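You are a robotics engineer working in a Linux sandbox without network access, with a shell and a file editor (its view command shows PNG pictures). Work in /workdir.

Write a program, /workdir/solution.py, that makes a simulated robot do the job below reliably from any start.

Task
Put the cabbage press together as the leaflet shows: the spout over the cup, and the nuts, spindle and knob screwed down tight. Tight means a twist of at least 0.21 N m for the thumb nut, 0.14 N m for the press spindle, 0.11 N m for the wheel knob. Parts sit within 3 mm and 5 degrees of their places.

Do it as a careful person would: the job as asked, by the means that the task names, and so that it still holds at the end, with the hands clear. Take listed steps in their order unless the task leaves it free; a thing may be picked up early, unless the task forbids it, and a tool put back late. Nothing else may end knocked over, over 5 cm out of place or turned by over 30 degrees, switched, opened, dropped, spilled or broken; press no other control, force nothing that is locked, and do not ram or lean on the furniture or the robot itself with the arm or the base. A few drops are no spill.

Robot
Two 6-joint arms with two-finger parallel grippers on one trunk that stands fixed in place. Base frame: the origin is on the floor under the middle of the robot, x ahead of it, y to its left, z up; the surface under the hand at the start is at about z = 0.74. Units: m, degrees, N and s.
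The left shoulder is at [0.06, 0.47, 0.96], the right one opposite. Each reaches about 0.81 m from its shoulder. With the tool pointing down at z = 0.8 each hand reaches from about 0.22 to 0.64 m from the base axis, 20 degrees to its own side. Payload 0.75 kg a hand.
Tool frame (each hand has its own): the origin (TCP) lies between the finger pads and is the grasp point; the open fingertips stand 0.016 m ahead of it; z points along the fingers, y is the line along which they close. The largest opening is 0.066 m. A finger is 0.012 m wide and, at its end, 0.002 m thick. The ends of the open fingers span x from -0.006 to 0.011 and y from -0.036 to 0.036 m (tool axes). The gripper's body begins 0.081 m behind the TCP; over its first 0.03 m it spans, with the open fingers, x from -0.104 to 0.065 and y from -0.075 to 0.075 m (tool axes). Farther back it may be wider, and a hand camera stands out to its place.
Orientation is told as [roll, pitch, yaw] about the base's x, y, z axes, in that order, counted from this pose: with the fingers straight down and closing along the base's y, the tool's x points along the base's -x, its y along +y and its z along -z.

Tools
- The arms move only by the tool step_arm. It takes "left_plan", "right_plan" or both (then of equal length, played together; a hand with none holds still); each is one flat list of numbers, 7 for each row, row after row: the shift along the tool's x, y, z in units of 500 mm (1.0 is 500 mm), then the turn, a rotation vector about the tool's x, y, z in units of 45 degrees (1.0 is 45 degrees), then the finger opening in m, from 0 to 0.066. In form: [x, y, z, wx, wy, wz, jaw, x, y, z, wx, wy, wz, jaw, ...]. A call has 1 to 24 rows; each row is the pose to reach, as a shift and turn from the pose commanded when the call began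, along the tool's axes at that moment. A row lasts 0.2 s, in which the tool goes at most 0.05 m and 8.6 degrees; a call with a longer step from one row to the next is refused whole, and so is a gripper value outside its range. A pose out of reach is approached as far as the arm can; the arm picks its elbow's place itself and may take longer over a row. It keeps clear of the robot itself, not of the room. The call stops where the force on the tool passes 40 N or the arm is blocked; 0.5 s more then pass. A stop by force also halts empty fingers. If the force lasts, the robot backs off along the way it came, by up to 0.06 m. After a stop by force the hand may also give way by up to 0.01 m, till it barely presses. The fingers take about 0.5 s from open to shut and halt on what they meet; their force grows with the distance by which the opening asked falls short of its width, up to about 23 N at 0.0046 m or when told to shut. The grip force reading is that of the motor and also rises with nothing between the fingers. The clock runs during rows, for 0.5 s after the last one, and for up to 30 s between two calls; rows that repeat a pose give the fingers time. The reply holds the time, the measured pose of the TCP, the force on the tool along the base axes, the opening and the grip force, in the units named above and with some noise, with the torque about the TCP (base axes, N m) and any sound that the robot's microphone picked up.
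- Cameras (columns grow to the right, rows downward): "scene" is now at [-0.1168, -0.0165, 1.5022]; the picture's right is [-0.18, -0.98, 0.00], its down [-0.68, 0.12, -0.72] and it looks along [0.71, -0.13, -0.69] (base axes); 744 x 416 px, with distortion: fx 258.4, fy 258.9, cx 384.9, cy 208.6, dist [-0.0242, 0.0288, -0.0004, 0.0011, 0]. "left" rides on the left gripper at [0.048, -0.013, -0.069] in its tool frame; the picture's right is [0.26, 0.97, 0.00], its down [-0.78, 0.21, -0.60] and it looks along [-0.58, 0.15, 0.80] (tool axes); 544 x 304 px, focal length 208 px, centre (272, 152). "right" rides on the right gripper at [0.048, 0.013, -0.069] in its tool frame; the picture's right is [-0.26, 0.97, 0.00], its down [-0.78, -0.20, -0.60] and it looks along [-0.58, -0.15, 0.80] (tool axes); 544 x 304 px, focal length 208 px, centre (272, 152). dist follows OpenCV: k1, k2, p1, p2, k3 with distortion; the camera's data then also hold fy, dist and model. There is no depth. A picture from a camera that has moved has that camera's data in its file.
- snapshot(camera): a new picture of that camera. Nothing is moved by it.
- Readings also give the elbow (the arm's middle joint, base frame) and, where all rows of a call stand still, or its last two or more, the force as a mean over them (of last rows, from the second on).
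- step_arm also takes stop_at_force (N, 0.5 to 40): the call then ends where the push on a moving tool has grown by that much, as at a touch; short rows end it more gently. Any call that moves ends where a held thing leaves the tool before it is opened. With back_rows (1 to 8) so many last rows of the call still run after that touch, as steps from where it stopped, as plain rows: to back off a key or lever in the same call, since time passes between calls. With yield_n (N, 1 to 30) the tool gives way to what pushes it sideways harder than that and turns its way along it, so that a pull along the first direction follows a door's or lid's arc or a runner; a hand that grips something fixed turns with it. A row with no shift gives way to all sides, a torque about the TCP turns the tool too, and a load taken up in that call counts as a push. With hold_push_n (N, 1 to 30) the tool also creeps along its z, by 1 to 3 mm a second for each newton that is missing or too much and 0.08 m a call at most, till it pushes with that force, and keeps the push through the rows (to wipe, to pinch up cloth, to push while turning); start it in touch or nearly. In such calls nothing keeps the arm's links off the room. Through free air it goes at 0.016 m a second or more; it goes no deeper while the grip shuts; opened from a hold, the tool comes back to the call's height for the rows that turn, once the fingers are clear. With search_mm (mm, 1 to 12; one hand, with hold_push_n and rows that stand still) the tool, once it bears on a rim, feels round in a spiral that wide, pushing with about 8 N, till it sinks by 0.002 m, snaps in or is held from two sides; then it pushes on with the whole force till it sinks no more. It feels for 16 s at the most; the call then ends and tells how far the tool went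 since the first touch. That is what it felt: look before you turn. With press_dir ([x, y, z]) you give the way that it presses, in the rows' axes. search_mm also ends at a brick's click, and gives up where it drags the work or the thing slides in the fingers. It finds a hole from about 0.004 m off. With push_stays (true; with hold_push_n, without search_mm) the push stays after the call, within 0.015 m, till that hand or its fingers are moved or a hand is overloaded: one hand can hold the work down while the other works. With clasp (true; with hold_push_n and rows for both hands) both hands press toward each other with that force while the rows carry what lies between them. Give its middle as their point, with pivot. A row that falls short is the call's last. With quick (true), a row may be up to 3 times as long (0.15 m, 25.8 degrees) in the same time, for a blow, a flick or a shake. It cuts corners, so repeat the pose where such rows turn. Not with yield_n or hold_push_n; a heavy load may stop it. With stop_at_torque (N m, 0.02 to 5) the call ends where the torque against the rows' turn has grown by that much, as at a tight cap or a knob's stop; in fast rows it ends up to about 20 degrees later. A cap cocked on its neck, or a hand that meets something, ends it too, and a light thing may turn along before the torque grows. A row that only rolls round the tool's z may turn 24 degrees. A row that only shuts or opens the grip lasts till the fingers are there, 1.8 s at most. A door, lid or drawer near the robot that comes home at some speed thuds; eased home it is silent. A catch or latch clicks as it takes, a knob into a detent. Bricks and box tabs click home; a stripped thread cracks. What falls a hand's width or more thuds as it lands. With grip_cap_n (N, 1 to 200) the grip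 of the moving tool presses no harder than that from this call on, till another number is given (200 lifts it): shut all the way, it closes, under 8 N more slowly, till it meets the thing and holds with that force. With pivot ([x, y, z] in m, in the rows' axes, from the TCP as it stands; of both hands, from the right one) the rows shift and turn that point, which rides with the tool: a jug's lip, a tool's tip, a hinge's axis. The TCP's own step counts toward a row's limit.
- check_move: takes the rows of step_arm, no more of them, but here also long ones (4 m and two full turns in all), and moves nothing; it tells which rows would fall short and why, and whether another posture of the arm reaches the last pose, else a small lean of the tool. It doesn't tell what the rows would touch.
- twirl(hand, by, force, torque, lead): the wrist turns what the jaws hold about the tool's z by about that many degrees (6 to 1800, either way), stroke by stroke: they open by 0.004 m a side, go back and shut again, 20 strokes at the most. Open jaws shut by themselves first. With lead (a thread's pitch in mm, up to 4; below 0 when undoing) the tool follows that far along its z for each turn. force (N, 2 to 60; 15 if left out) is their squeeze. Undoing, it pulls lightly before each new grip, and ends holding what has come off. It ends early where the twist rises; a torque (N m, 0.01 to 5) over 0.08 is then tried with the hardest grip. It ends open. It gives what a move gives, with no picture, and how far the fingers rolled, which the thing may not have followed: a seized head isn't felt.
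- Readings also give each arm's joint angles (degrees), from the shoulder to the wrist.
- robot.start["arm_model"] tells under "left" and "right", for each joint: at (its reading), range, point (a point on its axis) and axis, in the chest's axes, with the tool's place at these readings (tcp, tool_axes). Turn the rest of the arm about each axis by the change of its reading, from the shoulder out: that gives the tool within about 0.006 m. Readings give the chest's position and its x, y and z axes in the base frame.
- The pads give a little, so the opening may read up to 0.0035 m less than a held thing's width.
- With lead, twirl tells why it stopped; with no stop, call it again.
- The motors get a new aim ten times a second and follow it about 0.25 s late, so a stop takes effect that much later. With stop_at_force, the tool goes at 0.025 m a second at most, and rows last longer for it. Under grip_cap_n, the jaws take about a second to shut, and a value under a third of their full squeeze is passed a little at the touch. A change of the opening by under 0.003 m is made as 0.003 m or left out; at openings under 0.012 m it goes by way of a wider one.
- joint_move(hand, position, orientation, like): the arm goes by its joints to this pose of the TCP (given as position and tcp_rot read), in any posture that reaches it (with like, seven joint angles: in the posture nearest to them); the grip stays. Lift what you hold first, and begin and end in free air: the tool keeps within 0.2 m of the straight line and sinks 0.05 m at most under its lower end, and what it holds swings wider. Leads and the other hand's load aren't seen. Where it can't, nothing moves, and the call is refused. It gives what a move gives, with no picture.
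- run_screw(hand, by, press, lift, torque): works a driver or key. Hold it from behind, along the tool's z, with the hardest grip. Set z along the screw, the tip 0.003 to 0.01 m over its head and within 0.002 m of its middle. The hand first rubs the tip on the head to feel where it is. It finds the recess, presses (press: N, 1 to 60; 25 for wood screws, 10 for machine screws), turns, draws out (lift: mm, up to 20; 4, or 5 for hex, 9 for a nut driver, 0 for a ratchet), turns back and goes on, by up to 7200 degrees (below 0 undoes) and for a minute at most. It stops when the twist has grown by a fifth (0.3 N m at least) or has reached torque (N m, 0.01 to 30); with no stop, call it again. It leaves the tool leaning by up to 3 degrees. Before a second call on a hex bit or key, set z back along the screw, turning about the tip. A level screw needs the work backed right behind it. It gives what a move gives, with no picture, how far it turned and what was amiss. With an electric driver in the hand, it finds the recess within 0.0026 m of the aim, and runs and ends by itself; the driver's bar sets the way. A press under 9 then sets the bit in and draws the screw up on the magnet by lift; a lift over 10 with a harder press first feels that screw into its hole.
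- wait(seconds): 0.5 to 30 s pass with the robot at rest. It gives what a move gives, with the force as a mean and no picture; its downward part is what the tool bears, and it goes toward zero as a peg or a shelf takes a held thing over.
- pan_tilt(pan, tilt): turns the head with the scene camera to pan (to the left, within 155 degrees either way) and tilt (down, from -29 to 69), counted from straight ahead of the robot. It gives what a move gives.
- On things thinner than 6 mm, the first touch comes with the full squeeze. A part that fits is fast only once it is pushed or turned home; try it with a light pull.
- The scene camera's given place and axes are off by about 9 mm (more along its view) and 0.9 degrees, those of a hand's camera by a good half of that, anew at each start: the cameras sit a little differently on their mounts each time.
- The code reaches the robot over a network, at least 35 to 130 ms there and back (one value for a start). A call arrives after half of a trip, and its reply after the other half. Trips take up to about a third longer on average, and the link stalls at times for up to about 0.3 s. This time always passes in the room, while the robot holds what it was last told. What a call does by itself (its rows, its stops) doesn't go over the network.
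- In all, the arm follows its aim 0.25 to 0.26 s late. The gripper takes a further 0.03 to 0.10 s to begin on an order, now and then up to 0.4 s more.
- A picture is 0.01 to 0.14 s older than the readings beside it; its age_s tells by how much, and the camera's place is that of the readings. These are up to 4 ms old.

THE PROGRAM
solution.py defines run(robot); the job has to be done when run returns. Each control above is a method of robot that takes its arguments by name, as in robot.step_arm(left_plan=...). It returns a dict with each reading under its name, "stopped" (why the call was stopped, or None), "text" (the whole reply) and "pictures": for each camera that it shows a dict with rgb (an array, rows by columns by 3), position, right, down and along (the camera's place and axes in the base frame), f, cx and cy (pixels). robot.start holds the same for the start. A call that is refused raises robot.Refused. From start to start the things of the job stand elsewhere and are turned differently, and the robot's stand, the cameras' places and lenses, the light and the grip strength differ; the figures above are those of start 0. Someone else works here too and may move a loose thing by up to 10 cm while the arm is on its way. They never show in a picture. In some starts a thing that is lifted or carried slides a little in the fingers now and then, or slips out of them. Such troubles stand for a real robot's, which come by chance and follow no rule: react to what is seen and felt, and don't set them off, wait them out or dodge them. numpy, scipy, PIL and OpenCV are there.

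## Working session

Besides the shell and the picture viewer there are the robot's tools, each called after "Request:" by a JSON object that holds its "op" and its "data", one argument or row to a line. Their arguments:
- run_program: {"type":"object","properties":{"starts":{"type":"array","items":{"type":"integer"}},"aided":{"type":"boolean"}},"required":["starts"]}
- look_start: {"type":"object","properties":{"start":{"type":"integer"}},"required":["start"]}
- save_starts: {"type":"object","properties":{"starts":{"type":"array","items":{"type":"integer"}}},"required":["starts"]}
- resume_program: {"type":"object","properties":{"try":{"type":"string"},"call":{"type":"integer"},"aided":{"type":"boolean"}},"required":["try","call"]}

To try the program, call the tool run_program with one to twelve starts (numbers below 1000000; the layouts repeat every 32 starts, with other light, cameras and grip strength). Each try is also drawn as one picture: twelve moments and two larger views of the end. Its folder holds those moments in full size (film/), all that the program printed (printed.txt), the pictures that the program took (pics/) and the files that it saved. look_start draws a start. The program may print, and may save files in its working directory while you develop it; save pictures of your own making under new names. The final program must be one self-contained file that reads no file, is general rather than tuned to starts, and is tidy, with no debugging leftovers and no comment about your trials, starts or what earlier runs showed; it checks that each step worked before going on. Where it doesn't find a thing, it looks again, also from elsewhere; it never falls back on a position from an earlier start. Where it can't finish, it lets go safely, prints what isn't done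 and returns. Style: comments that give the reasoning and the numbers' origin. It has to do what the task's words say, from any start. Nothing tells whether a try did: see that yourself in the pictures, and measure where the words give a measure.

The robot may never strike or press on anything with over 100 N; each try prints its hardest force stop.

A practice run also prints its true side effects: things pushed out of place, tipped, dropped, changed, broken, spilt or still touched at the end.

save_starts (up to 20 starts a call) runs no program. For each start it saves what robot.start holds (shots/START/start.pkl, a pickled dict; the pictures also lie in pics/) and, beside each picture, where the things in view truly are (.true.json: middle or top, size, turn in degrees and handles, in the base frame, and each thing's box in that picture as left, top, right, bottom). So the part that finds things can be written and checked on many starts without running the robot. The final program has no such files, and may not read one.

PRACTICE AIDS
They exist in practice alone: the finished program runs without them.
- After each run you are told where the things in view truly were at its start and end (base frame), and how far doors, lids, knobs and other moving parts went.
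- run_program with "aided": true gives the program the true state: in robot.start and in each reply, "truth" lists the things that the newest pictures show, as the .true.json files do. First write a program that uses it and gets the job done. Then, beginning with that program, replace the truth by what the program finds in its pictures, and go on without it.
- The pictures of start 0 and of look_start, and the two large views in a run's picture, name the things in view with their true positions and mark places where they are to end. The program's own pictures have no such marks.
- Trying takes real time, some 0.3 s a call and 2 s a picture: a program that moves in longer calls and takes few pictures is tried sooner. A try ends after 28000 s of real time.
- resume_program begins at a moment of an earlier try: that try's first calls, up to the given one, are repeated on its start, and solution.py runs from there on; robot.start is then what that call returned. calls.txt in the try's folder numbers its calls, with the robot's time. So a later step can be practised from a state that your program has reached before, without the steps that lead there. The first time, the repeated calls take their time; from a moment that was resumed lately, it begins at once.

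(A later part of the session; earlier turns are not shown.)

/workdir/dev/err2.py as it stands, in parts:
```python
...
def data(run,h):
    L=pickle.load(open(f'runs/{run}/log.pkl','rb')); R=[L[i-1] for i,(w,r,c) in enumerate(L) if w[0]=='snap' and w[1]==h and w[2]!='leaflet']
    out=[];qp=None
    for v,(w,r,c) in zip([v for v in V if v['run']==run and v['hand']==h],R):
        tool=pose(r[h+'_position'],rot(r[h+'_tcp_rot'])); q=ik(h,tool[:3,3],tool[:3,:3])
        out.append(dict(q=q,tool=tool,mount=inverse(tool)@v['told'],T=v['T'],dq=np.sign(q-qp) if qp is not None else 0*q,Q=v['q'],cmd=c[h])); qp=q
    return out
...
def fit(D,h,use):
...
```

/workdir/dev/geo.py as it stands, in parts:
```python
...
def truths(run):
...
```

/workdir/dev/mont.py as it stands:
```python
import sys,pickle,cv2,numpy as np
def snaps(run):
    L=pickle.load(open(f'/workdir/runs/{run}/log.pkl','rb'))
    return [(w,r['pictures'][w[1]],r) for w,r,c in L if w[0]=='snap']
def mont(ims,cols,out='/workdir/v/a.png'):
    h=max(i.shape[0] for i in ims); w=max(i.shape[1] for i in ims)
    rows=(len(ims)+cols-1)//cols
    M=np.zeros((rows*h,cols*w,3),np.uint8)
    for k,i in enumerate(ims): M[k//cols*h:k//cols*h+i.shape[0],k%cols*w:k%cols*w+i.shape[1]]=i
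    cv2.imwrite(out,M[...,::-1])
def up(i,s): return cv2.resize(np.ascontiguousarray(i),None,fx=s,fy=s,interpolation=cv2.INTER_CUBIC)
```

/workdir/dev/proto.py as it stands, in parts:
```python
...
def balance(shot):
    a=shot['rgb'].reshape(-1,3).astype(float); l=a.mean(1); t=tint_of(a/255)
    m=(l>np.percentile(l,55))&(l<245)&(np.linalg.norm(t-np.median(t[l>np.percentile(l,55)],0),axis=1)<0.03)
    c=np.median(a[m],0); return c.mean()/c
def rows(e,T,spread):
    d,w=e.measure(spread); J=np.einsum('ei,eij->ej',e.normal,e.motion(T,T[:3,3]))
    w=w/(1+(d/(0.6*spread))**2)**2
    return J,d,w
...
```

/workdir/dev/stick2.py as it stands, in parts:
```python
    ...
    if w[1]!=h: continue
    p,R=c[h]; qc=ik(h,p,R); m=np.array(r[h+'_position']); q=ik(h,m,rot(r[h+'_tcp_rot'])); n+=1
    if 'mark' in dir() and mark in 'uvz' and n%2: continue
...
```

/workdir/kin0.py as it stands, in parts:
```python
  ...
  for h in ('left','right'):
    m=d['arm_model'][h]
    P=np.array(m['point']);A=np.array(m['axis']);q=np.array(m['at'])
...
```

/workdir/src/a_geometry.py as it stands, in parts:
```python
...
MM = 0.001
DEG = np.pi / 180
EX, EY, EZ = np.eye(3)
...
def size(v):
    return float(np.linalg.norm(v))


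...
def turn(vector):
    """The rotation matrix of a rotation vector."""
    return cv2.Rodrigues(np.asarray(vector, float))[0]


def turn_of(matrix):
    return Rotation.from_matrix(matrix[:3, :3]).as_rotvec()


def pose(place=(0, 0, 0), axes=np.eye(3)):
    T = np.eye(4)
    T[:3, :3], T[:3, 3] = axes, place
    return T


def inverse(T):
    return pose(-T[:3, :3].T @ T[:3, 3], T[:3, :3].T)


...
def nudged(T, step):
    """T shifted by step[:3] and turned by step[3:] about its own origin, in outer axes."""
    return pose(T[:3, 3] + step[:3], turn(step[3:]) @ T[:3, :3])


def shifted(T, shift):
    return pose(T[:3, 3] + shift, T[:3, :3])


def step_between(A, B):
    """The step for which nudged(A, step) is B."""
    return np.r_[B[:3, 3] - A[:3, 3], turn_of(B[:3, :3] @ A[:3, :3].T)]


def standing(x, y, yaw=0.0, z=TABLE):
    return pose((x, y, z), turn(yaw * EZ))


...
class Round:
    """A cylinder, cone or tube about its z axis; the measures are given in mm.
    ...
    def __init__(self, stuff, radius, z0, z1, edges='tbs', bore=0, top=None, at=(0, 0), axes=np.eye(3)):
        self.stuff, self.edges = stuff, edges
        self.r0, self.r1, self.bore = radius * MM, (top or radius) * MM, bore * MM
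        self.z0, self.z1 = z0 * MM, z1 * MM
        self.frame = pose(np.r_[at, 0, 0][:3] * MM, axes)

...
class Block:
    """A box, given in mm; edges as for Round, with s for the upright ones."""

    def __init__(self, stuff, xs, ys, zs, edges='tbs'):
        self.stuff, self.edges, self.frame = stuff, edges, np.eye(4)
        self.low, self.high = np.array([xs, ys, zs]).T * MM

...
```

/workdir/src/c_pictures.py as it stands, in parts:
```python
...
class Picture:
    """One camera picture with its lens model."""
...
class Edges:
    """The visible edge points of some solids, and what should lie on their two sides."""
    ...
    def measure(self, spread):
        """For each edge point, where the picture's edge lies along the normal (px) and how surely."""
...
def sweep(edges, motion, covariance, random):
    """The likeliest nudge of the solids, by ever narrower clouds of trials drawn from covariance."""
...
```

```bash
cd /workdir; export OMP_NUM_THREADS=1 OPENBLAS_NUM_THREADS=1; python3 - <<'E'
import sys; sys.path.insert(0,'dev')
from err2 import *
for run in ('009_start39','009_start33','009_start2'):
  for h in('left','right'):
    D=data(run,h); m=D[0]['mount'].copy(); m[:3,3]=np.array([47.8,-12.65 if h=='left' else 12.65,-69.4])*MM
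    for d in D: d['mount']=m
    e=fit(D,h,''); e=fit(D,h,'g');  print('    med',np.median(abs(e),0)*1.48)
E
sed -n 8,14p runs/009_start2/calls.txt
```

```text
 rms [0.55 0.65 1.03 0.18 0.19 0.06] q [-1.5 -0.8  0.4  4.3  0.1 -1.3] m [-0.2 -3.1 -8.5 -0.4 -0.6 -0.3]
g rms [0.51 0.5  0.63 0.14 0.18 0.05] q [-1.6 -1.2 -0.8  4.4 -0.  -1.4] m [-0.2 -2.6 -8.7 -0.3 -0.6 -0.3] ['g', array([-0.  ,  0.07,  0.36,  0.53, -0.1 , -0.  ])]
    med [0.6523 0.5044 0.5798 0.0684 0.2123 0.0578]
 rms [0.52 0.63 0.74 0.11 0.12 0.08] q [ 0.9 -0.8  1.  -0.6 -2.6  0.9] m [-3.8  0.4 -7.9 -0.5 -0.3 -0.1]
g rms [0.38 0.4  0.36 0.16 0.11 0.06] q [ 1.  -1.4  0.7 -0.6 -2.5  0.9] m [-3.8  0.2 -7.2 -0.5 -0.4 -0.1] ['g', array([ 0.  ,  0.07,  0.08,  0.55, -0.37,  0.  ])]
    med [0.341  0.4292 0.3205 0.1367 0.0953 0.0512]
 rms [0.3  0.62 0.46 0.08 0.17 0.07] q [-0.   0.3 -0.3 -0.6  0.6  0.6] m [ 2.7  1.   0.7  0.   0.1 -0. ]
g rms [0.27 0.45 0.43 0.07 0.15 0.07] q [-0.   0.7 -0.4 -0.6  0.5  0.7] m [ 2.7  1.4 -0.1  0.   0.1 -0. ] ['g', array([ 0.  , -0.04,  0.  , -0.66, -0.02, -0.  ])]
    med [0.2039 0.3473 0.4134 0.0865 0.1614 0.0603]
 rms [0.2  0.31 2.   0.34 0.69 0.06] q [ 1.2  0.6 -0.5 -3.5 -0.2  1.4] m [-2.4 -3.3 -0.4  0.1 -0.4 -0.1]
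g rms [0.19 0.28 2.   0.34 0.69 0.06] q [ 1.2  0.8  0.1 -3.5 -0.2  1.4] m [-2.5 -3.  -1.   0.1 -0.4 -0.1] ['g', array([-0.  , -0.02, -0.19, -0.3 ,  0.01,  0.  ])]
    med [0.1497 0.3408 0.4139 0.1127 0.1398 0.0447]
 rms [0.36 0.57 0.85 0.13 0.22 0.06] q [-0.3 -0.4  0.4  1.3 -0.6 -0.3] m [ 2.8 -3.1 -2.5  0.1 -0.3 -0.2]
g rms [0.3  0.35 0.79 0.12 0.25 0.07] q [-0.3 -0.7  0.9  1.3 -0.6 -0.3] m [ 2.8 -3.1 -2.2  0.1 -0.3 -0.2] ['g', array([ 0.  ,  0.02, -0.12,  0.79, -0.38,  0.  ])]
    med [0.2391 0.4043 0.7061 0.1525 0.1865 0.0784]
 rms [0.24 0.26 0.4  0.17 0.12 0.06] q [-1.1  0.  -0.2  2.3  0.9 -0.3] m [ 0.8  3.3  1.2  0.3 -0.2 -0.2]
g rms [0.18 0.28 0.45 0.14 0.1  0.06] q [-1.2  0.3 -0.1  2.4  0.9 -0.4] m [ 0.6  3.2  0.6  0.3 -0.2 -0.2] ['g', array([ 0.  , -0.03, -0.09, -0.16,  0.55,  0.  ])]
    med [0.1576 0.2407 0.599  0.1241 0.1147 0.0712]
8 10.0 s snapshot
9 12.0 s step_arm
10 12.1 s snapshot
11 13.5 s step_arm
12 13.6 s snapshot
13 15.8 s step_arm
14 15.9 s snapshot
```

```bash
cd /workdir; cat > src/b_chain.py <<'E'
from a_geometry import *

# ----------------------------------------------------------------------------
# The arms' kinematics, as robot.start["arm_model"] gives them. Joints, in radians:
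# waist, shoulder, elbow, forearm roll, wrist pitch, wrist roll. All functions take
# one posture or an array of them.
# ----------------------------------------------------------------------------

HANDS = ('left', 'right')
OTHER = dict(left='right', right='left')
SHOULDER = dict(left=np.array([0.06, 0.47, 0.96]), right=np.array([0.06, -0.47, 0.96]))
UPPER_ARM, FOREARM, HAND = np.array([0.0595, 0, 0.3]), 0.3, 0.1997
REACH = size(UPPER_ARM) + FOREARM                                  # shoulder to wrist, stretched
# Inside the joints' ranges by more than their offsets; the wrist stays bent one way, so it never flips.
JOINT_LOW = np.array([-120, -60, 0, -85, 17, -166]) * DEG
JOINT_HIGH = np.array([120, 67, 150, 85, 120, 166]) * DEG
FINGERS_DOWN = np.diag([-1.0, 1.0, -1.0])


def about(axis, angles):
    """Rotation matrices about the x, y or z axis (0, 1, 2)."""
    c, s = np.cos(angles), np.sin(angles)
    i, j = (axis + 1) % 3, (axis + 2) % 3
    R = np.zeros(np.shape(angles) + (3, 3))
    R[..., axis, axis], R[..., i, i], R[..., j, j], R[..., j, i], R[..., i, j] = 1, c, c, s, -s
    return R


def aimed(heading, tilt, roll=0.0):
    """Tool axes with the fingers tilted from straight down toward a heading."""
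    return about(2, heading) @ about(1, -np.asarray(tilt)) @ FINGERS_DOWN @ about(2, roll)


def heading_to(hand, point):
    return np.arctan2(*(point - SHOULDER[hand])[1::-1])


def links(hand, q):
    """The poses of upper arm, forearm, rolled forearm, wrist and tool."""
    waist = about(2, q[..., 0])
    upper, fore = waist @ about(1, q[..., 1]), waist @ about(1, q[..., 1] + q[..., 2])
    rolled = fore @ about(2, q[..., 3])
    bent = rolled @ about(1, q[..., 4])
    elbow = SHOULDER[hand] + upper @ UPPER_ARM
    wrist = elbow + FOREARM * fore[..., 2]
    return (pose(SHOULDER[hand], upper), pose(elbow, fore), pose(wrist, rolled), pose(wrist, bent),
            pose(wrist + HAND * bent[..., 2], bent @ about(2, q[..., 5])))


def tool_at(hand, q):
    return links(hand, q)[-1]


def joints_for(hand, T):
    """The joints for a tool pose, and the reach that is left over (below 0: out of reach or range)."""
    wrist = T[..., :3, 3] - HAND * T[..., :3, 2] - SHOULDER[hand]
    far, upper, crook = np.linalg.norm(wrist, axis=-1), size(UPPER_ARM), np.arctan2(*UPPER_ARM[::2])
    bend = np.arccos(np.clip((far ** 2 - upper ** 2 - FOREARM ** 2) / (2 * upper * FOREARM), -1, 1))
    waist = np.arctan2(wrist[..., 1], wrist[..., 0])
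    rise = (np.arctan2(np.hypot(wrist[..., 0], wrist[..., 1]), wrist[..., 2])
            - np.arctan2(FOREARM * np.sin(bend), upper + FOREARM * np.cos(bend)))
    M = np.swapaxes(about(2, waist) @ about(1, rise + bend), -1, -2) @ T[..., :3, :3]
    q = np.stack([waist, rise - crook, bend + crook, np.arctan2(M[..., 1, 2], M[..., 0, 2]),
                  np.arccos(np.clip(M[..., 2, 2], -1, 1)), np.arctan2(M[..., 2, 1], -M[..., 2, 0])], -1)
    inside = np.minimum(q - JOINT_LOW, JOINT_HIGH - q).min(-1)
    return q, np.where(inside > 0, REACH - far, np.minimum(inside, REACH - far))


def jacobian(hand, q):
    """The tool's nudge for a small turn of each joint."""
    upper, fore, rolled, bent, tool = links(hand, q)
    axes = np.array([EZ, upper[:3, 1], fore[:3, 1], fore[:3, 2], rolled[:3, 1], bent[:3, 2]])
    levers = tool[:3, 3] - np.array([T[:3, 3] for T in (upper, upper, fore, fore, bent, bent)])
    return np.vstack([np.cross(axes, levers).T, axes.T])


def read_pose(reading, hand):
    axes = Rotation.from_euler('xyz', reading[hand + '_tcp_rot'], degrees=True).as_matrix() @ FINGERS_DOWN
    return pose(reading[hand + '_position'], axes)
E
python3 - <<'E'
import re
p='/workdir/src/a_geometry.py'; s=open(p).read()
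s=s.replace('''def pose(place=(0, 0, 0), axes=np.eye(3)):
    T = np.eye(4)
    T[:3, :3], T[:3, 3] = axes, place
    return T
''','''def pose(place=(0, 0, 0), axes=np.eye(3)):
    T = np.zeros(np.broadcast_shapes(np.shape(place)[:-1], np.shape(axes)[:-2]) + (4, 4))
    T[..., :3, :3], T[..., :3, 3], T[..., 3, 3] = axes, place, 1
    return T
''')
s=s.replace('''def shifted(T, shift):
    return pose(T[:3, 3] + shift, T[:3, :3])
''','''def shifted(T, shift):
    return pose(T[..., :3, 3] + shift, T[..., :3, :3])
''')
s=s.replace('''def standing(''','''def passed_on(A, B):
    """The matrix that turns a nudge of pose A into that of pose B, which is fixed to it."""
    M = np.eye(6)
    M[:3, 3:] = np.cross(np.eye(3), B[:3, 3] - A[:3, 3]).T
    return M


def both(R):
    """The matrix that turns both halves of a nudge into other axes."""
    return np.kron(np.eye(2), R)


def doubt(shift, tilt):
    """The covariance of a nudge, from its deviations in mm and degrees."""
    return np.diag(np.r_[np.ones(3) * shift * MM, np.ones(3) * tilt * DEG] ** 2)


def standing(''')
s=s.replace('''    def __init__(self, stuff, xs, ys, zs, edges='tbs'):
        self.stuff, self.edges, self.frame = stuff, edges, np.eye(4)''','''    def __init__(self, stuff, xs, ys, zs, edges='tbs', axes=np.eye(3)):
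        self.stuff, self.edges, self.frame = stuff, edges, pose(axes=axes)''')
open(p,'w').write(s)
E
export OMP_NUM_THREADS=1; python3 - <<'E'
import sys; sys.path.insert(0,'/workdir/dev')
from proto import *
S=snaps('006_start7'); print([(i,w[1:]) for i,(w,p,r) in enumerate(S)])
E
```

```text
[(0, ('scene', '')), (1, ('left', 'leaflet')), (2, ('left', 'leaflet')), (3, ('left', 'leaflet')), (4, ('left', 'leaflet')), (5, ('left', 'leaflet')), (6, ('left', 'leaflet')), (7, ('left', 'leaflet')), (8, ('left', 'slatted press basket')), (9, ('left', 'slatted press basket')), (10, ('left', 'wheel knob')), (11, ('left', 'wheel knob')), (12, ('left', 'juice pan')), (13, ('left', 'juice pan')), (14, ('left', 'juice cup')), (15, ('left', 'juice cup')), (16, ('left', 'base')), (17, ('left', 'base')), (18, ('left', 'rod')), (19, ('right', 'hand wheel')), (20, ('right', 'hand wheel')), (21, ('right', 'press plunger')), (22, ('right', 'press plunger')), (23, ('right', 'thumb nut')), (24, ('right', 'thumb nut')), (25, ('right', 'cross beam')), (26, ('right', 'cross beam')), (27, ('right', 'column sleeve')), (28, ('right', 'column sleeve')), (29, ('right', 'press spindle')), (30, ('right', 'press spindle'))]
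```

```bash
cd /workdir; export OMP_NUM_THREADS=1; python3 - <<'E'
import sys; sys.path.insert(0,'/workdir/dev')
from proto import *
S=snaps('006_start7')
mont([up(S[i][1]['rgb'][:170,130:410],2) for i in (12,13,14,15,19,20,29,30,23,24,10,11)],3)
E
```

```text
(no output)
```

View /workdir/v/a.png

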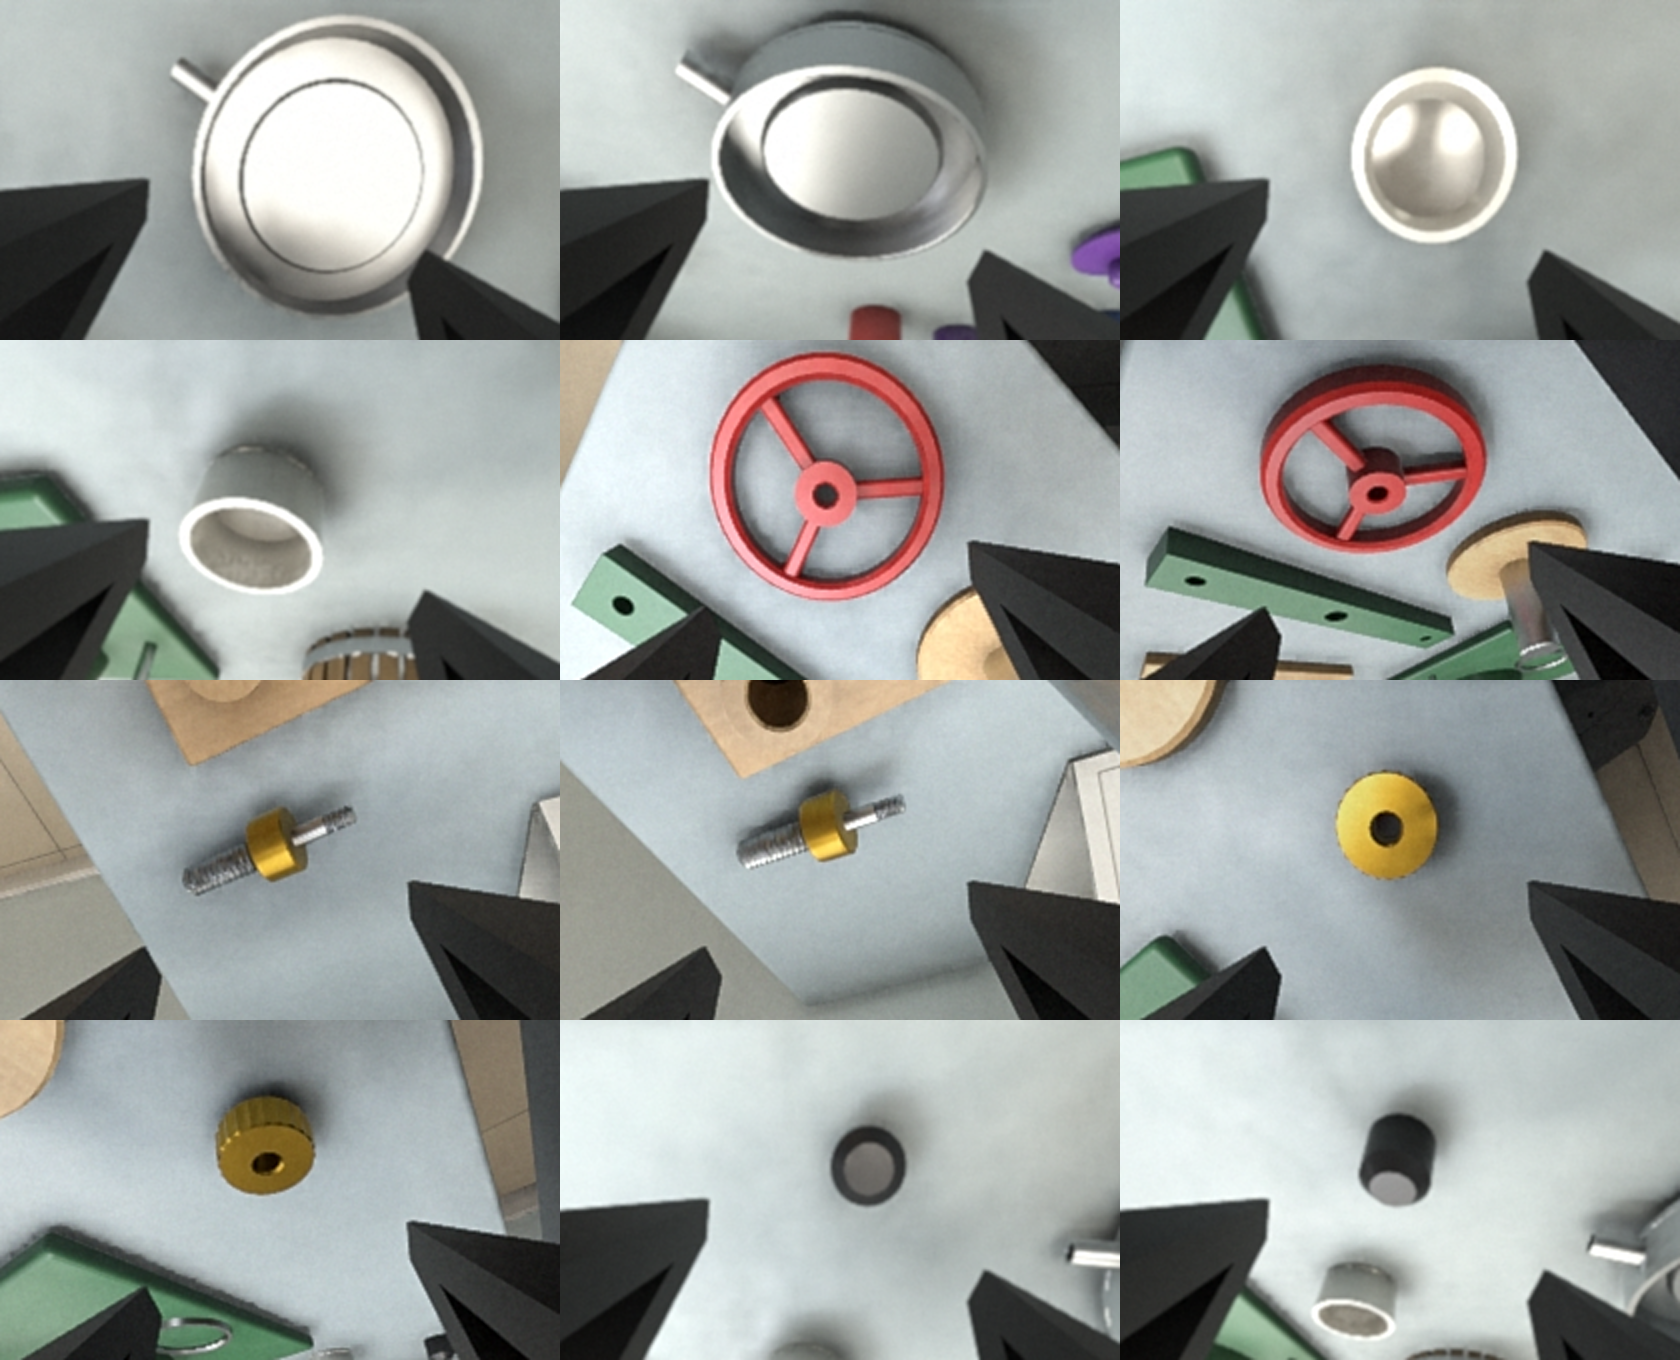

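```bash
cd /workdir; cat > src/d_shapes.py <<'E'
from b_chain import *
from c_pictures import *

# ----------------------------------------------------------------------------
# Shapes, in mm, as measured in close-up pictures. A part's origin is the middle of its
# foot, with z up as it sits in the press.
# ----------------------------------------------------------------------------

ROD_Y, RING_X = 85, -78                  # from the pedestal's axis, with x away from the robot
ALONG_X = about(1, np.pi / 2)
SHAPES = dict(
    base=[Block('green', (-111.5, 59.3), (-104.4, 104.4), (3, 12.4)),
          Round('green', 45.3, 12.4, 45.6, top=40),
          Round('steel', 27.3, 12.4, 17.9, 'ti', bore=24.1, at=(RING_X, 0)),
          *[Round('steel', 3.6, 12.4, 152, 's', at=(0, y)) for y in (-ROD_Y, ROD_Y)],
          *[Round('steel', 3.3, 152, 167, 'ts', at=(0, y)) for y in (-ROD_Y, ROD_Y)]],
    cup=[Round('white', 22.5, 1, 26, 'tis', bore=20.1, top=23.7), Round('white', 20.1, 0, 3, '')],
    pan=[Round('steel', 60, 3, 30, 'tis', bore=57.4), Round('steel', 57.4, 0, 8, ''),
         Round('steel', 42.4, 8, 13.3, 't'), Round('steel', 4, 60, 79, 'ts', at=(0, 0, 8), axes=ALONG_X)],
    basket=[Round('wood', 48.3, 1, 62, 'tijs', bore=43.6)],
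    plunger=[Round('wood', 42.1, 1, 8.7), Round('steel', 10.3, 8.7, 65, 'ts')],
    sleeve=[Round('steel', 9.9, 0, 121, 'tbis', bore=3.9)],
    beam=[Block('green', (-103, 103), (-15.9, 15.9), (0.5, 16)),
          *[Round('hole', r, 15.9, 16.05, 't', at=(x, 0)) for x, r in ((-ROD_Y, 3.9), (0, 6.3), (ROD_Y, 3.9))]],
    nut=[Round('brass', 14.6, 4.9, 15, 'tbsi', bore=4.5), Round('brass', 9, 0, 4.9, '')],
    spindle=[Round('steel', 6, 0, 33, 'bs'), Round('brass', 14, 33, 50), Round('steel', 4, 50, 82, 'ts')],
    wheel=[Round('red', 45.8, 2.6, 10.1, 'tbijs', bore=37.8), Round('red', 11.9, 0, 14, 'ti', bore=4.2),
           *[Round('red', 3.2, 12, 38, 's', at=(0, 0, 6.5), axes=about(2, a * DEG) @ ALONG_X) for a in (0, 120, 240)]],
    knob=[Round('black', 12.6, 0.5, 17.9), Round('black', 12.6, 17.9, 23, 'ts', top=7.9)],
    board=[Block('wood', (-84.7, 84.7), (-29.6, 29.6), (0, 11.3)), Round('wood', 14, 11.3, 36, 'ti', bore=7.1, at=(55, 0))])


def kind_of(name):
    return name.split()[0]
E
cat > src/e_world.py <<'E'
from d_shapes import *

# ----------------------------------------------------------------------------
# What is known: one Kalman filter over the arms' errors, the cameras' mounts and the parts.
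# ----------------------------------------------------------------------------

# The tool lies some mm and some degrees off its reading; nearly all of that is a fixed
# offset of each joint. The rest, the slop, changes over about a hand's breadth of travel.
SLOP, SLOP_TRAVEL = doubt(0.6, 0.2), 0.15
MODEL_ERROR = doubt(0.15, 0.25)          # no picture places a part better than its shape is known


class World:
    """A tree of frames. Each has a pose in its parent's frame and six rows of the covariance."""

    def __init__(self, start):
        self.poses, self.parents, self.rows, self.cov = {}, {}, {}, np.zeros((0, 0))
        self.joints, self.offsets, self.slop, self.opening = {}, {}, {}, {}
        self.random = np.random.default_rng(0)
        for hand in HANDS:
            tool = read_pose(start, hand)
            self.joints[hand], self.offsets[hand], self.slop[hand] = joints_for(hand, tool)[0], np.zeros(6), np.zeros(6)
            back = np.linalg.inv(jacobian(hand, np.array([0, 20, 70, 0, 90, 0]) * DEG))
            self.reserve(hand + ' offsets', back @ doubt(4, 3) @ back.T + np.eye(6) * (0.4 * DEG) ** 2)
            self.reserve(hand, SLOP)
            self.add(hand + ' camera', inverse(tool) @ Picture(start['pictures'][hand]).told, doubt(4.5, 0.5), hand)
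        self.update(start)

    def reserve(self, name, cov):
        if name not in self.rows:
            self.rows[name] = slice(len(self.cov), len(self.cov) + 6)
            self.cov = np.pad(self.cov, (0, 6))
        rows = self.rows[name]
        self.cov[rows], self.cov[:, rows] = 0, 0
        self.cov[rows, rows] = cov

    def add(self, name, T, cov, parent=None):
        self.reserve(name, cov)
        self.poses[name], self.parents[name] = T, parent

    def update(self, reading):
        """Follow the arms' readings."""
        for hand in HANDS:
            tool, rows = read_pose(reading, hand), self.rows[hand]
            step = step_between(tool_at(hand, self.joints[hand]), tool)
            kept = np.exp(-(size(step[:3]) + 0.1 * size(step[3:])) / SLOP_TRAVEL)
            self.slop[hand] *= kept
            self.cov[rows] *= kept
            self.cov[:, rows] *= kept
            self.cov[rows, rows] += (1 - kept ** 2) * SLOP
            self.joints[hand], self.opening[hand] = joints_for(hand, tool)[0], reading[hand + '_gripper_width']

    def posture(self, hand):
        return self.joints[hand] + self.offsets[hand]

    def at(self, name):
        """The best guess of a frame's true pose."""
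        if name in HANDS:
            return nudged(tool_at(name, self.posture(name)), self.slop[name])
        return np.eye(4) if name is None else self.at(self.parents[name]) @ self.poses[name]

    def leverage(self, name):
        """How a frame is nudged by each of the filter's unknowns."""
        J = np.zeros((6, len(self.cov)))
        if name in HANDS:
            J[:, self.rows[name + ' offsets']], J[:, self.rows[name]] = jacobian(name, self.posture(name)), np.eye(6)
        elif name is not None:
            above = self.at(self.parents[name])
            J = passed_on(above, self.at(name)) @ self.leverage(self.parents[name])
            J[:, self.rows[name]] += both(above[:3, :3])
        return J

    def relative(self, name, other):
        """The same, as seen from another frame."""
        return self.leverage(name) - passed_on(self.at(other), self.at(name)) @ self.leverage(other)

    def spread(self, name, other=None):
        J = self.relative(name, other)
        return J @ self.cov @ J.T

    def attach(self, name, parent):
        """From now on the part rides with that parent."""
        change = np.eye(len(self.cov))
        change[self.rows[name]] = both(self.at(parent)[:3, :3].T) @ self.relative(name, parent)
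        self.cov = change @ self.cov @ change.T
        self.poses[name], self.parents[name] = inverse(self.at(parent)) @ self.at(name), parent

    def loosen(self, name, cov, step=np.zeros(6)):
        """The part has moved by about that step; both are in the base frame's axes."""
        inner = both(self.at(self.parents[name])[:3, :3].T)
        self.cov[self.rows[name], self.rows[name]] += inner @ cov @ inner.T
        self.poses[name] = nudged(self.poses[name], inner @ step)

    def absorb(self, J, weight, pull):
        """Take in a measurement of J @ unknowns, given by its weight matrix and weighted value."""
        gain = self.cov @ J.T @ np.linalg.inv(np.eye(len(J)) + weight @ J @ self.cov @ J.T)
        change = gain @ pull
        self.cov -= gain @ weight @ J @ self.cov
        self.cov = (self.cov + self.cov.T) / 2
        for hand in HANDS:
            self.offsets[hand] += change[self.rows[hand + ' offsets']]
            self.slop[hand] += change[self.rows[hand]]
        for name, T in self.poses.items():
            self.poses[name] = nudged(T, change[self.rows[name]])

    def assume(self, name, other, T, ways, deviations):
        """Contact tells that the part lies at pose T, seen from other, along the given nudges."""
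        ways, weight = np.atleast_2d(ways), np.diag(np.asarray(deviations, float) ** -2)
        self.absorb(ways @ self.relative(name, other), weight, weight @ ways @ step_between(self.at(name), T))

    def parts(self):
        return [name for name in self.poses if kind_of(name) in SHAPES]

    def solids(self, name, T=None):
        T = self.at(name) if T is None else T
        return [(solid, T @ solid.frame) for solid in SHAPES[kind_of(name)]]

    def scenery(self, without=()):
        return [pair for name in self.parts() if name not in without for pair in self.solids(name)]
E
cat > src/f_sight.py <<'E'
from e_world import *

# ----------------------------------------------------------------------------
# Fitting a known part to a picture.
# ----------------------------------------------------------------------------


class Fit:
    """A part's shape fitted to one picture, starting from where the filter expects it."""

    def __init__(self, world, eye, picture, name, extra=np.zeros((6, 6))):
        self.world, self.eye, self.picture, self.name = world, eye, picture, name
        self.camera, self.expected = world.at(eye), world.at(name)
        self.prior = world.spread(name, eye) + MODEL_ERROR + extra
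        self.others = world.scenery(without=[name])
        self.step, self.quality, self.count = np.zeros(6), 0.0, 0

    def edges(self, spacing):
        T = nudged(self.expected, self.step)
        edges = Edges(self.picture, self.camera, self.world.solids(self.name, T), self.others, spacing)
        return edges, edges.motion(self.camera, T[:3, 3])

    def run(self):
        prior = self.prior
        for _ in range(3):
            edges, motion = self.edges(6)
            if len(edges) < 10:
                return self
            across = np.einsum('ei,eij->ej', edges.normal, motion)
            blur = np.sqrt(np.mean(np.einsum('ei,ij,ej->e', across, prior, across)))
            if blur < 1.6:
                break
            self.step += sweep(edges, motion, prior, self.world.random)
            prior = prior * min(0.1, (3 / blur) ** 2)
        for spreads in ((2.5, 2.0), (1.5, 1.2, 1.0)):
            edges, motion = self.edges(3)
            if len(edges) < 15:
                return self
            across, built = np.einsum('ei,eij->ej', edges.normal, motion), self.step.copy()
            base = edges.at
            for spread in spreads:
                edges.at = base + motion @ (self.step - built)
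                off, sure = edges.measure(spread)
                weight = sure / (1 + (off / (0.6 * spread)) ** 2) ** 2
                self.weight = across.T @ (across * weight[:, None]) / 0.8 ** 2
                self.pull = across.T @ (weight * off) / 0.8 ** 2 + self.weight @ self.step
                self.step = self.prior @ np.linalg.solve(np.eye(6) + self.weight @ self.prior, self.pull)
        self.shown = edges, off, weight
        self.quality, self.count = float(weight.mean()), len(edges)
        self.surprise = float(self.step @ np.linalg.solve(self.prior, self.step))
        return self

    def absorb(self):
        damp = np.linalg.inv(np.eye(6) + self.weight @ MODEL_ERROR)
        self.world.absorb(self.world.relative(self.name, self.eye), damp @ self.weight, damp @ self.pull)
E
cat > dev/t2.py <<'E'
import sys; sys.path[:0]=['/workdir/dev','/workdir/src']
from f_sight import *
from proto import balance,drawe,mont,up
import geo,pickle,time
NAMES={'press base':'base','juice cup':'cup','juice pan':'pan','slatted press basket':'basket','press plunger':'plunger','column sleeve':'sleeve','cross beam':'beam','hand wheel':'wheel','thumb nut':'nut','wheel knob':'knob','peg board':'board','press spindle':'spindle'}
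def tpose(t):
    n=t['name']; x,y,z=t['centre']; a=t['yaw']*DEG
    if n=='press base': return standing(x,y,a+np.pi/2)@pose((0.026,0,0))
    if n=='juice pan': return standing(x,y,a)@pose((0,0.0095,0))@pose(axes=turn(-np.pi/2*EZ))
    return standing(x,y,a,t['foot_top_z'][0])
def fill(w,truths,sd=3):
    for t in truths:
        n=NAMES.get(t['name'])
        if n in(None,'spindle'): continue
        if n in('nut','sleeve'): n+=' 2' if n+' 1' in w.poses else ' 1'
        w.add(n,tpose(t),doubt(np.array([sd,sd,.2]),np.array([.1,.1,sd/2])))
if __name__=='__main__':
  run=sys.argv[1]; L=pickle.load(open(f'runs/{run}/log.pkl','rb')); st=pickle.load(open(f"shots/{int(run.split('start')[1])%32}/start.pkl",'rb'))
  w=World(st); fill(w,geo.truths(run)); t0=time.time()
  for k,(what,r,c) in enumerate(L):
    if 'left_position' in r: w.update(r)
    if what[0]=='snap' and what[1]!='scene' and what[2]!='leaflet':
        p=r['pictures'][what[1]]; pic=Picture(p,balance(p)); o=''
        for n in ['base']+[n for n in w.parts() if n!='base']:
            f=Fit(w,what[1]+' camera',pic,n).run()
            if f.count:
                o+=f' {n[:4]} {f.quality:.2f}/{f.surprise:.0f}'
                if f.quality>0.35: f.absorb()
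        if k%8==0 or k<12: print(k,what[1],o)
  print(time.time()-t0)
  for h in HANDS: print(h,(w.offsets[h]/DEG).round(1),(np.sqrt(np.diag(w.cov)[w.rows[h+' offsets']])/DEG).round(2),w.poses[h+' camera'][:3,3]/MM,np.sqrt(np.diag(w.cov)[w.rows[h+' camera']])[:3]/MM)
  w2=World(st); fill(w2,geo.truths(run))
  for n in w.parts(): print(n,(step_between(w2.at(n),w.at(n))/([MM]*3+[DEG]*3))[[0,1,5]].round(1),end='; ')
E
export OMP_NUM_THREADS=1 OPENBLAS_NUM_THREADS=1; python3 dev/t2.py 009_start39
```

```text
5 left  base 0.58/7 bask 0.64/0 plun 0.44/1 slee 0.58/0 slee 0.45/2 beam 0.08/0 whee 0.72/0 nut  0.44/0 boar 0.65/0
7 left  base 0.59/3 plun 0.51/0 slee 0.05/1 slee 0.09/0 beam 0.67/0 whee 0.67/0 nut  0.83/0 nut  0.48/0 boar 0.03/0
9 left  base 0.59/4 plun 0.57/0 slee 0.22/0 slee 0.04/0 beam 0.72/0 whee 0.60/0 nut  0.64/0 boar 0.51/1
11 left  base 0.54/1 cup 0.76/0 bask 0.66/1 plun 0.47/1 slee 0.57/0 slee 0.35/1 beam 0.06/0 whee 0.77/1 nut  0.74/0 nut  0.77/0 boar 0.57/0
56 right  base 0.55/1 cup 0.55/1 pan 0.29/2 bask 0.64/0 nut  0.69/0 knob 0.73/0
64 right  base 0.47/2 cup 0.56/0 pan 0.29/1 bask 0.54/0 plun 0.53/3 slee 0.22/0 slee 0.20/0 beam 0.63/0 nut  0.49/0 knob 0.76/0 boar 0.66/1
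72 right  base 0.55/2 cup 0.56/0 pan 0.30/1 bask 0.30/0 plun 0.51/2 slee 0.24/0 slee 0.10/0 beam 0.62/0 nut  0.60/0 boar 0.66/1
80 right  base 0.56/1 plun 0.09/0 slee 0.66/0 slee 0.57/0 beam 0.56/1 whee 0.28/0 nut  0.04/0 nut  0.75/1 boar 0.77/0
88 right  base 0.53/1 bask 0.70/0 plun 0.12/0 slee 0.60/0 slee 0.51/0 beam 0.16/0 whee 0.35/0 nut  0.67/0 nut  0.78/0 boar 0.76/0
16.713961601257324
left [ 1.9 -0.4 -0.  -4.4  0.   1.7] [0.07 0.1  0.12 0.07 0.09 0.5 ] [ 53.796 -15.002 -75.598] [0.316 0.53  0.471]
right [ 0.6 -0.4  0.5 -0.5 -2.5  0.4] [0.06 0.15 0.17 0.08 0.1  0.51] [ 52.05    9.668 -77.367] [0.342 0.546 0.762]
cup [ 2.5  0.  -0. ]; pan [ 0.1 -0.6 -0. ]; basket [ 2.5 -0.2 -0. ]; plunger [ 4.3 -1.   0. ]; sleeve 1 [ 4.3  0.  -0. ]; sleeve 2 [4.7 0.6 0. ]; beam [ 4.5 -0.9  0.3]; wheel [ 4.6 -0.7  0.5]; nut 1 [3.6 0.2 0. ]; nut 2 [ 3.7 -1.4  0. ]; knob [ 1.8 -0.5 -0. ]; base [3.4 0.1 0.3]; board [5.1 0.3 0.8]; 
```

```bash
cd /workdir; cat > src/h_arms.py <<'E'
from f_sight import *

# ----------------------------------------------------------------------------
# Moving the arms. Poses are true poses; the joint offsets are taken out on the way to the robot.
# ----------------------------------------------------------------------------

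WIDE = 0.066


class Arms:
    def __init__(self, robot, world):
        self.robot, self.world, self.reading = robot, world, robot.start
        self.aim = {hand: read_pose(robot.start, hand) for hand in HANDS}      # as last commanded
        self.jaw = dict.fromkeys(HANDS, WIDE)

    def call(self, control, **arguments):
        self.reading = getattr(self.robot, control)(**arguments)
        self.world.update(self.reading)
        return self.reading

    def command_for(self, hand, T):
        """The pose to command so that the tool truly comes to T."""
        q = joints_for(hand, nudged(T, -self.world.slop[hand]))[0]
        return tool_at(hand, q - self.world.offsets[hand])

    def play(self, tracks, **options):
        """Command a list of poses for one hand or both; returns why it was stopped, or None."""
        for first in range(0, len(next(iter(tracks.values()))), 24):
            plans = {}
            for hand, track in tracks.items():
                steps = [inverse(self.aim[hand]) @ T for T in track[first:first + 24]]
                rows = [[*S[:3, 3] / 0.5, *turn_of(S) / (45 * DEG), self.jaw[hand]] for S in steps]
                plans[hand + '_plan'] = np.ravel(rows).tolist()
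            reading = self.call('step_arm', **plans, **options)
            for hand, track in tracks.items():
                self.aim[hand] = read_pose(reading, hand) if reading['stopped'] else track[first:first + 24][-1]
            if reading['stopped']:
                return reading['stopped']
        return None

    def line(self, hand, goal, stride=0.045, count=1):
        """Poses on the straight way from the commanded one to a goal."""
        step = step_between(self.aim[hand], goal)
        count = int(np.ceil(max(size(step[:3]) / stride, size(step[3:]) / (8 * DEG), count)))
        return [nudged(self.aim[hand], step * (k + 1) / count) for k in range(count)]
E
cat > dev/rec.py <<'E'
import sys; sys.path[:0]=['/workdir/dev','/workdir/src']
import pickle,copy,time,numpy as np
np.set_printoptions(precision=2,suppress=True,linewidth=200)
_f=None
def log(*a):
    global _f
    if _f is None: _f=open('log.txt','a')
    print(*a,file=_f,flush=True)
E
cat > solution.py <<'E'
import sys; sys.path.insert(0,'/workdir/dev')
from rec import *
from h_arms import *
from t2 import fill,balance
def run(robot):
    w=World(robot.start); a=Arms(robot,w)
    def go(h,T):
        assert joints_for(h,T)[1]>0,(h,joints_for(h,T))
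        r=a.play({h:a.line(h,a.command_for(h,T))}); log(h,r,step_between(T,w.at(h))/([MM]*3+[DEG]*3))
    home={'left':pose([0.3,0.4,1.05],aimed(0,0)),'right':pose([0.3,-0.4,1.05],aimed(0,0))}
    for h in HANDS: go(h,home[h])
    log(a.reading['text'])
    a.call('pan_tilt',pan=0,tilt=50); r=robot.snapshot(camera='scene'); fill(w,r['truth'])
    t=w.at('base')[:3,3]+[-0.03,0,0.02]; out=[]
    def look(h,t,dist,R,names=True,off=0.36):
        m=w.poses[h+' camera'][:3,3]; d=R@np.array([-np.sin(off),-m[1]*5,np.cos(off)])
        go(h,pose(t-dist*d-R@m,R)); p=robot.snapshot(camera=h)['pictures'][h]; pic=Picture(p,balance(p))
        if names:
            for n in ['base']+[n for n in w.parts() if n!='base']:
                f=Fit(w,h+' camera',pic,n).run()
                if f.quality>0.4: f.absorb()
        out.append((h,p,copy.deepcopy(w)))
    for h in HANDS:
        for da,ti,ro in ((0,25,0),(25,35,-60),(-25,35,60),(0,15,100),(0,15,0),(0,15,-100),(0,40,0)):
            try: look(h,t,0.3,aimed(heading_to(h,t)+da*DEG,ti*DEG,ro*DEG))
            except AssertionError as e: log('skip',e)
        go(h,home[h])
    c=np.array([0.36,0.0,0.95])
    for ro in (0,45,90,135,165,90,0,-45,-90,-135,-165):
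        T=pose(c,aimed(-60*DEG,60*DEG,ro*DEG)); go('left',T)
        look('right',c-0.04*T[:3,2],0.19,aimed(45*DEG,20*DEG,0),False,0.3)
    pickle.dump(out,open('out.pkl','wb'))
E
```

```text
(no output)
```

Request:
{"op": "run_program", "data": {
  "starts": [14],
  "aided": true
}}

```text
start 14: the program crashed; ended at 5 s after 4 calls; force stops 0; side effects: none; picture: runs/011_start14/film.png
truly, at the start (base frame, m): juice cup middle [0.313, 0.199, 0.753], turned -102.0 degrees; juice pan middle [0.356, 0.321, 0.755], turned 3.0 degrees; slatted press basket middle [0.558, 0.307, 0.771], turned 52.0 degrees; press plunger middle [0.319, -0.117, 0.772], turned -30.0 degrees; column sleeve middle [0.578, -0.108, 0.812], turned -91.0 degrees; column sleeve middle [0.576, -0.163, 0.812], turned -91.0 degrees; cross beam middle [0.512, -0.173, 0.748], turned -89.0 degrees; hand wheel middle [0.387, -0.245, 0.747], turned -101.0 degrees; thumb nut middle [0.295, -0.222, 0.747], turned 55.0 degrees; thumb nut middle [0.263, 0.019, 0.747], turned 86.0 degrees; press spindle middle [0.372, -0.263, 0.761], turned 30.0 degrees; wheel knob middle [0.483, 0.418, 0.751], turned -54.0 degrees; press base middle [0.469, 0.06, 0.823], turned -90.0 degrees; peg board middle [0.576, -0.168, 0.758], turned -91.0 degrees
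truly, at the end (base frame, m): juice cup middle [0.313, 0.199, 0.753], turned -102.0 degrees; juice pan middle [0.356, 0.321, 0.755], turned 3.0 degrees; slatted press basket middle [0.558, 0.307, 0.771], turned 52.0 degrees; press plunger middle [0.319, -0.117, 0.772], turned -30.0 degrees; column sleeve middle [0.578, -0.108, 0.812], turned -91.0 degrees; column sleeve middle [0.576, -0.163, 0.812], turned -91.0 degrees; cross beam middle [0.512, -0.173, 0.748], turned -89.0 degrees; hand wheel middle [0.387, -0.245, 0.747], turned -101.0 degrees; thumb nut middle [0.295, -0.222, 0.747], turned 55.0 degrees; thumb nut middle [0.263, 0.019, 0.747], turned 86.0 degrees; press spindle middle [0.372, -0.263, 0.761], turned 30.0 degrees; wheel knob middle [0.483, 0.418, 0.751], turned -54.0 degrees; purple pot lid middle [0.397, 0.605, 0.755], turned -90.0 degrees; blue pot lid middle [0.31, 0.655, 0.755], turned -90.0 degrees; yellow dip pot middle [0.485, 0.605, 0.762], turned -90.0 degrees; red dip pot middle [0.57, 0.52, 0.762], turned -90.0 degrees
Traceback (most recent call last):
  File "solution.py", line 14, in run
    t=w.at('base')[:3,3]+[-0.03,0,0.02]; out=[]
      ~~~~^^^^^^^^
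  File "/workdir/src/e_world.py", line 60, in at
    return np.eye(4) if name is None else self.at(self.parents[name]) @ self.poses[name]
                                                  ~~~~~~~~~~~~^^^^^^
KeyError: 'base'
```

```bash
cd /workdir; cat runs/011_start14/log.txt | cut -c1-250; ls runs/011_start14/pics
```

```text
left None [ 2.3   -1.6   -0.6   -0.5   -0.2   -0.101]
right None [-0.2    1.1   -2.     0.5   -0.201 -0.199]
time_s: 3.8
left_position: [0.3013, 0.3988, 1.0495]
left_tcp_rot: [-0.5, -0.1, -0.2]
left_ft_force: [5.9, -3.2, 2.2]
left_moment: [0.03, -0.08, 0.1]
left_gripper_width: 0.066
left_gripper_force: 0.0
left_joint angles: [16.1, -20.4, 0.0, 112.9, 0.5, 87.4, 15.8]
left_elbow: [0.013, 0.4838, 1.2619]
right_position: [0.2998, -0.3989, 1.048]
right_tcp_rot: [0.5, -0.2, -0.2]
right_ft_force: [5.9, 1.4, 3.1]
right_moment: [-0.03, -0.13, -0.12]
right_gripper_width: 0.066
right_gripper_force: 0.0
right_joint angles: [16.2, -20.7, 0.0, 113.4, 0.4, 87.1, 16.3]
right_elbow: [0.0119, -0.484, 1.2619]
right joints allow a turn about the tool's z of: [160.0, -190.0]
chest position: [0.0001, 0.0001, 0.9603]
chest axes: [[1.0, 0.0, 0.0], [0.0, 1.0, 0.0], [0.0, 0.0, 1.0]]
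head pan, tilt: [-8.1, 54.7]
000_left.json
000_left.png
000_right.json
000_right.png
000_scene.json
000_scene.png
005_scene.json
005_scene.png
```

View /workdir/runs/011_start14/pics/005_scene.png

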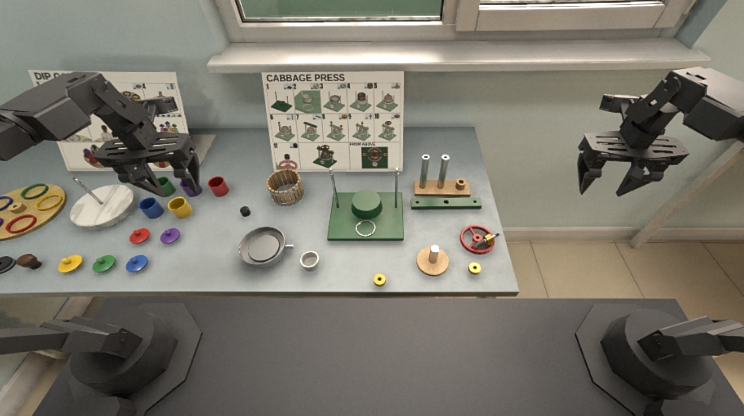

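```bash
cd /workdir; python3 - <<'E'
import pickle
L=pickle.load(open('runs/009_start2/log.pkl','rb'))
for w,r,c in L:
    if w[0]=='snap': print(w,[t['name'] for t in r['truth']]); break
E
cat runs/011_start14/calls.txt
```

```text
('snap', 'scene', '') ['juice cup', 'juice pan', 'slatted press basket', 'press plunger', 'column sleeve', 'column sleeve', 'cross beam', 'hand wheel', 'thumb nut', 'thumb nut', 'press spindle', 'wheel knob', 'purple pot lid', 'blue pot lid', 'yellow dip pot', 'red dip pot']
1 1.8 s step_arm
2 3.8 s step_arm
3 5.0 s pan_tilt
4 5.2 s snapshot
```

```bash
cd /workdir; cat >> dev/t2.py <<'E'
def merged(*lists):
    out={}
    for l in lists:
        for t in l:
            if t['name'] in NAMES and not any(u['name']==t['name'] and size(np.subtract(u['centre'],t['centre']))<0.01 for u in out.values()): out[len(out)]=t
    out=list(out.values())
    if not any(t['name']=='peg board' for t in out):
        sl=sorted([t for t in out if t['name']=='column sleeve'],key=lambda t:t['centre'][1]); a=sl[0]['yaw']*DEG
        out.append(dict(name='peg board',centre=np.array(sl[0]['centre'])+0.005*np.array([np.cos(a),np.sin(a),0]),yaw=sl[0]['yaw'],foot_top_z=[0.74]))
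    return out
E
sed -i "s/fill(w,r\['truth'\])/fill(w,merged(r['truth'],robot.start['truth']))/; s/import fill,balance/import fill,balance,merged/" solution.py
```

```text
(no output)
```

Request:
{"op": "run_program", "data": {
  "starts": [14],
  "aided": true
}}

```text
start 14: the program crashed; ended at 56 s after 28 calls; force stops 0; side effects: none; picture: runs/012_start14/film.png
truly, at the start (base frame, m): juice cup middle [0.313, 0.199, 0.753], turned -102.0 degrees; juice pan middle [0.356, 0.321, 0.755], turned 3.0 degrees; slatted press basket middle [0.558, 0.307, 0.771], turned 52.0 degrees; press plunger middle [0.319, -0.117, 0.772], turned -30.0 degrees; column sleeve middle [0.578, -0.108, 0.812], turned -91.0 degrees; column sleeve middle [0.576, -0.163, 0.812], turned -91.0 degrees; cross beam middle [0.512, -0.173, 0.748], turned -89.0 degrees; hand wheel middle [0.387, -0.245, 0.747], turned -101.0 degrees; thumb nut middle [0.295, -0.222, 0.747], turned 55.0 degrees; thumb nut middle [0.263, 0.019, 0.747], turned 86.0 degrees; press spindle middle [0.372, -0.263, 0.761], turned 30.0 degrees; wheel knob middle [0.483, 0.418, 0.751], turned -54.0 degrees; press base middle [0.469, 0.06, 0.823], turned -90.0 degrees; peg board middle [0.576, -0.168, 0.758], turned -91.0 degrees
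truly, at the end (base frame, m): juice cup middle [0.313, 0.199, 0.753], turned -102.0 degrees; juice pan middle [0.356, 0.321, 0.755], turned 3.0 degrees; slatted press basket middle [0.558, 0.307, 0.771], turned 52.0 degrees; press plunger middle [0.319, -0.117, 0.772], turned -30.0 degrees; column sleeve middle [0.578, -0.108, 0.812], turned -91.0 degrees; column sleeve middle [0.576, -0.163, 0.812], turned -91.0 degrees; cross beam middle [0.512, -0.173, 0.748], turned -89.0 degrees; hand wheel middle [0.387, -0.245, 0.747], turned -101.0 degrees; thumb nut middle [0.295, -0.222, 0.747], turned 55.0 degrees; thumb nut middle [0.263, 0.019, 0.747], turned 86.0 degrees; press spindle middle [0.372, -0.263, 0.761], turned 30.0 degrees; wheel knob middle [0.483, 0.418, 0.751], turned -54.0 degrees; purple pot lid middle [0.397, 0.605, 0.755], turned -90.0 degrees; blue pot lid middle [0.31, 0.655, 0.755], turned -90.0 degrees; yellow dip pot middle [0.485, 0.605, 0.762], turned -90.0 degrees; red dip pot middle [0.57, 0.52, 0.762], turned -90.0 degrees
Traceback (most recent call last):
  File "solution.py", line 30, in run
    T=pose(c,aimed(-60*DEG,60*DEG,ro*DEG)); go('left',T)
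                                            ~~^^^^^^^^^^
  File "solution.py", line 8, in go
    assert joints_for(h,T)[1]>0,(h,joints_for(h,T))
           ^^^^^^^^^^^^^^^^^^^^
AssertionError: ('left', (array([-0.983,  0.297,  1.916, -2.697,  0.13 ,  2.732]), array(-1.213)))
```

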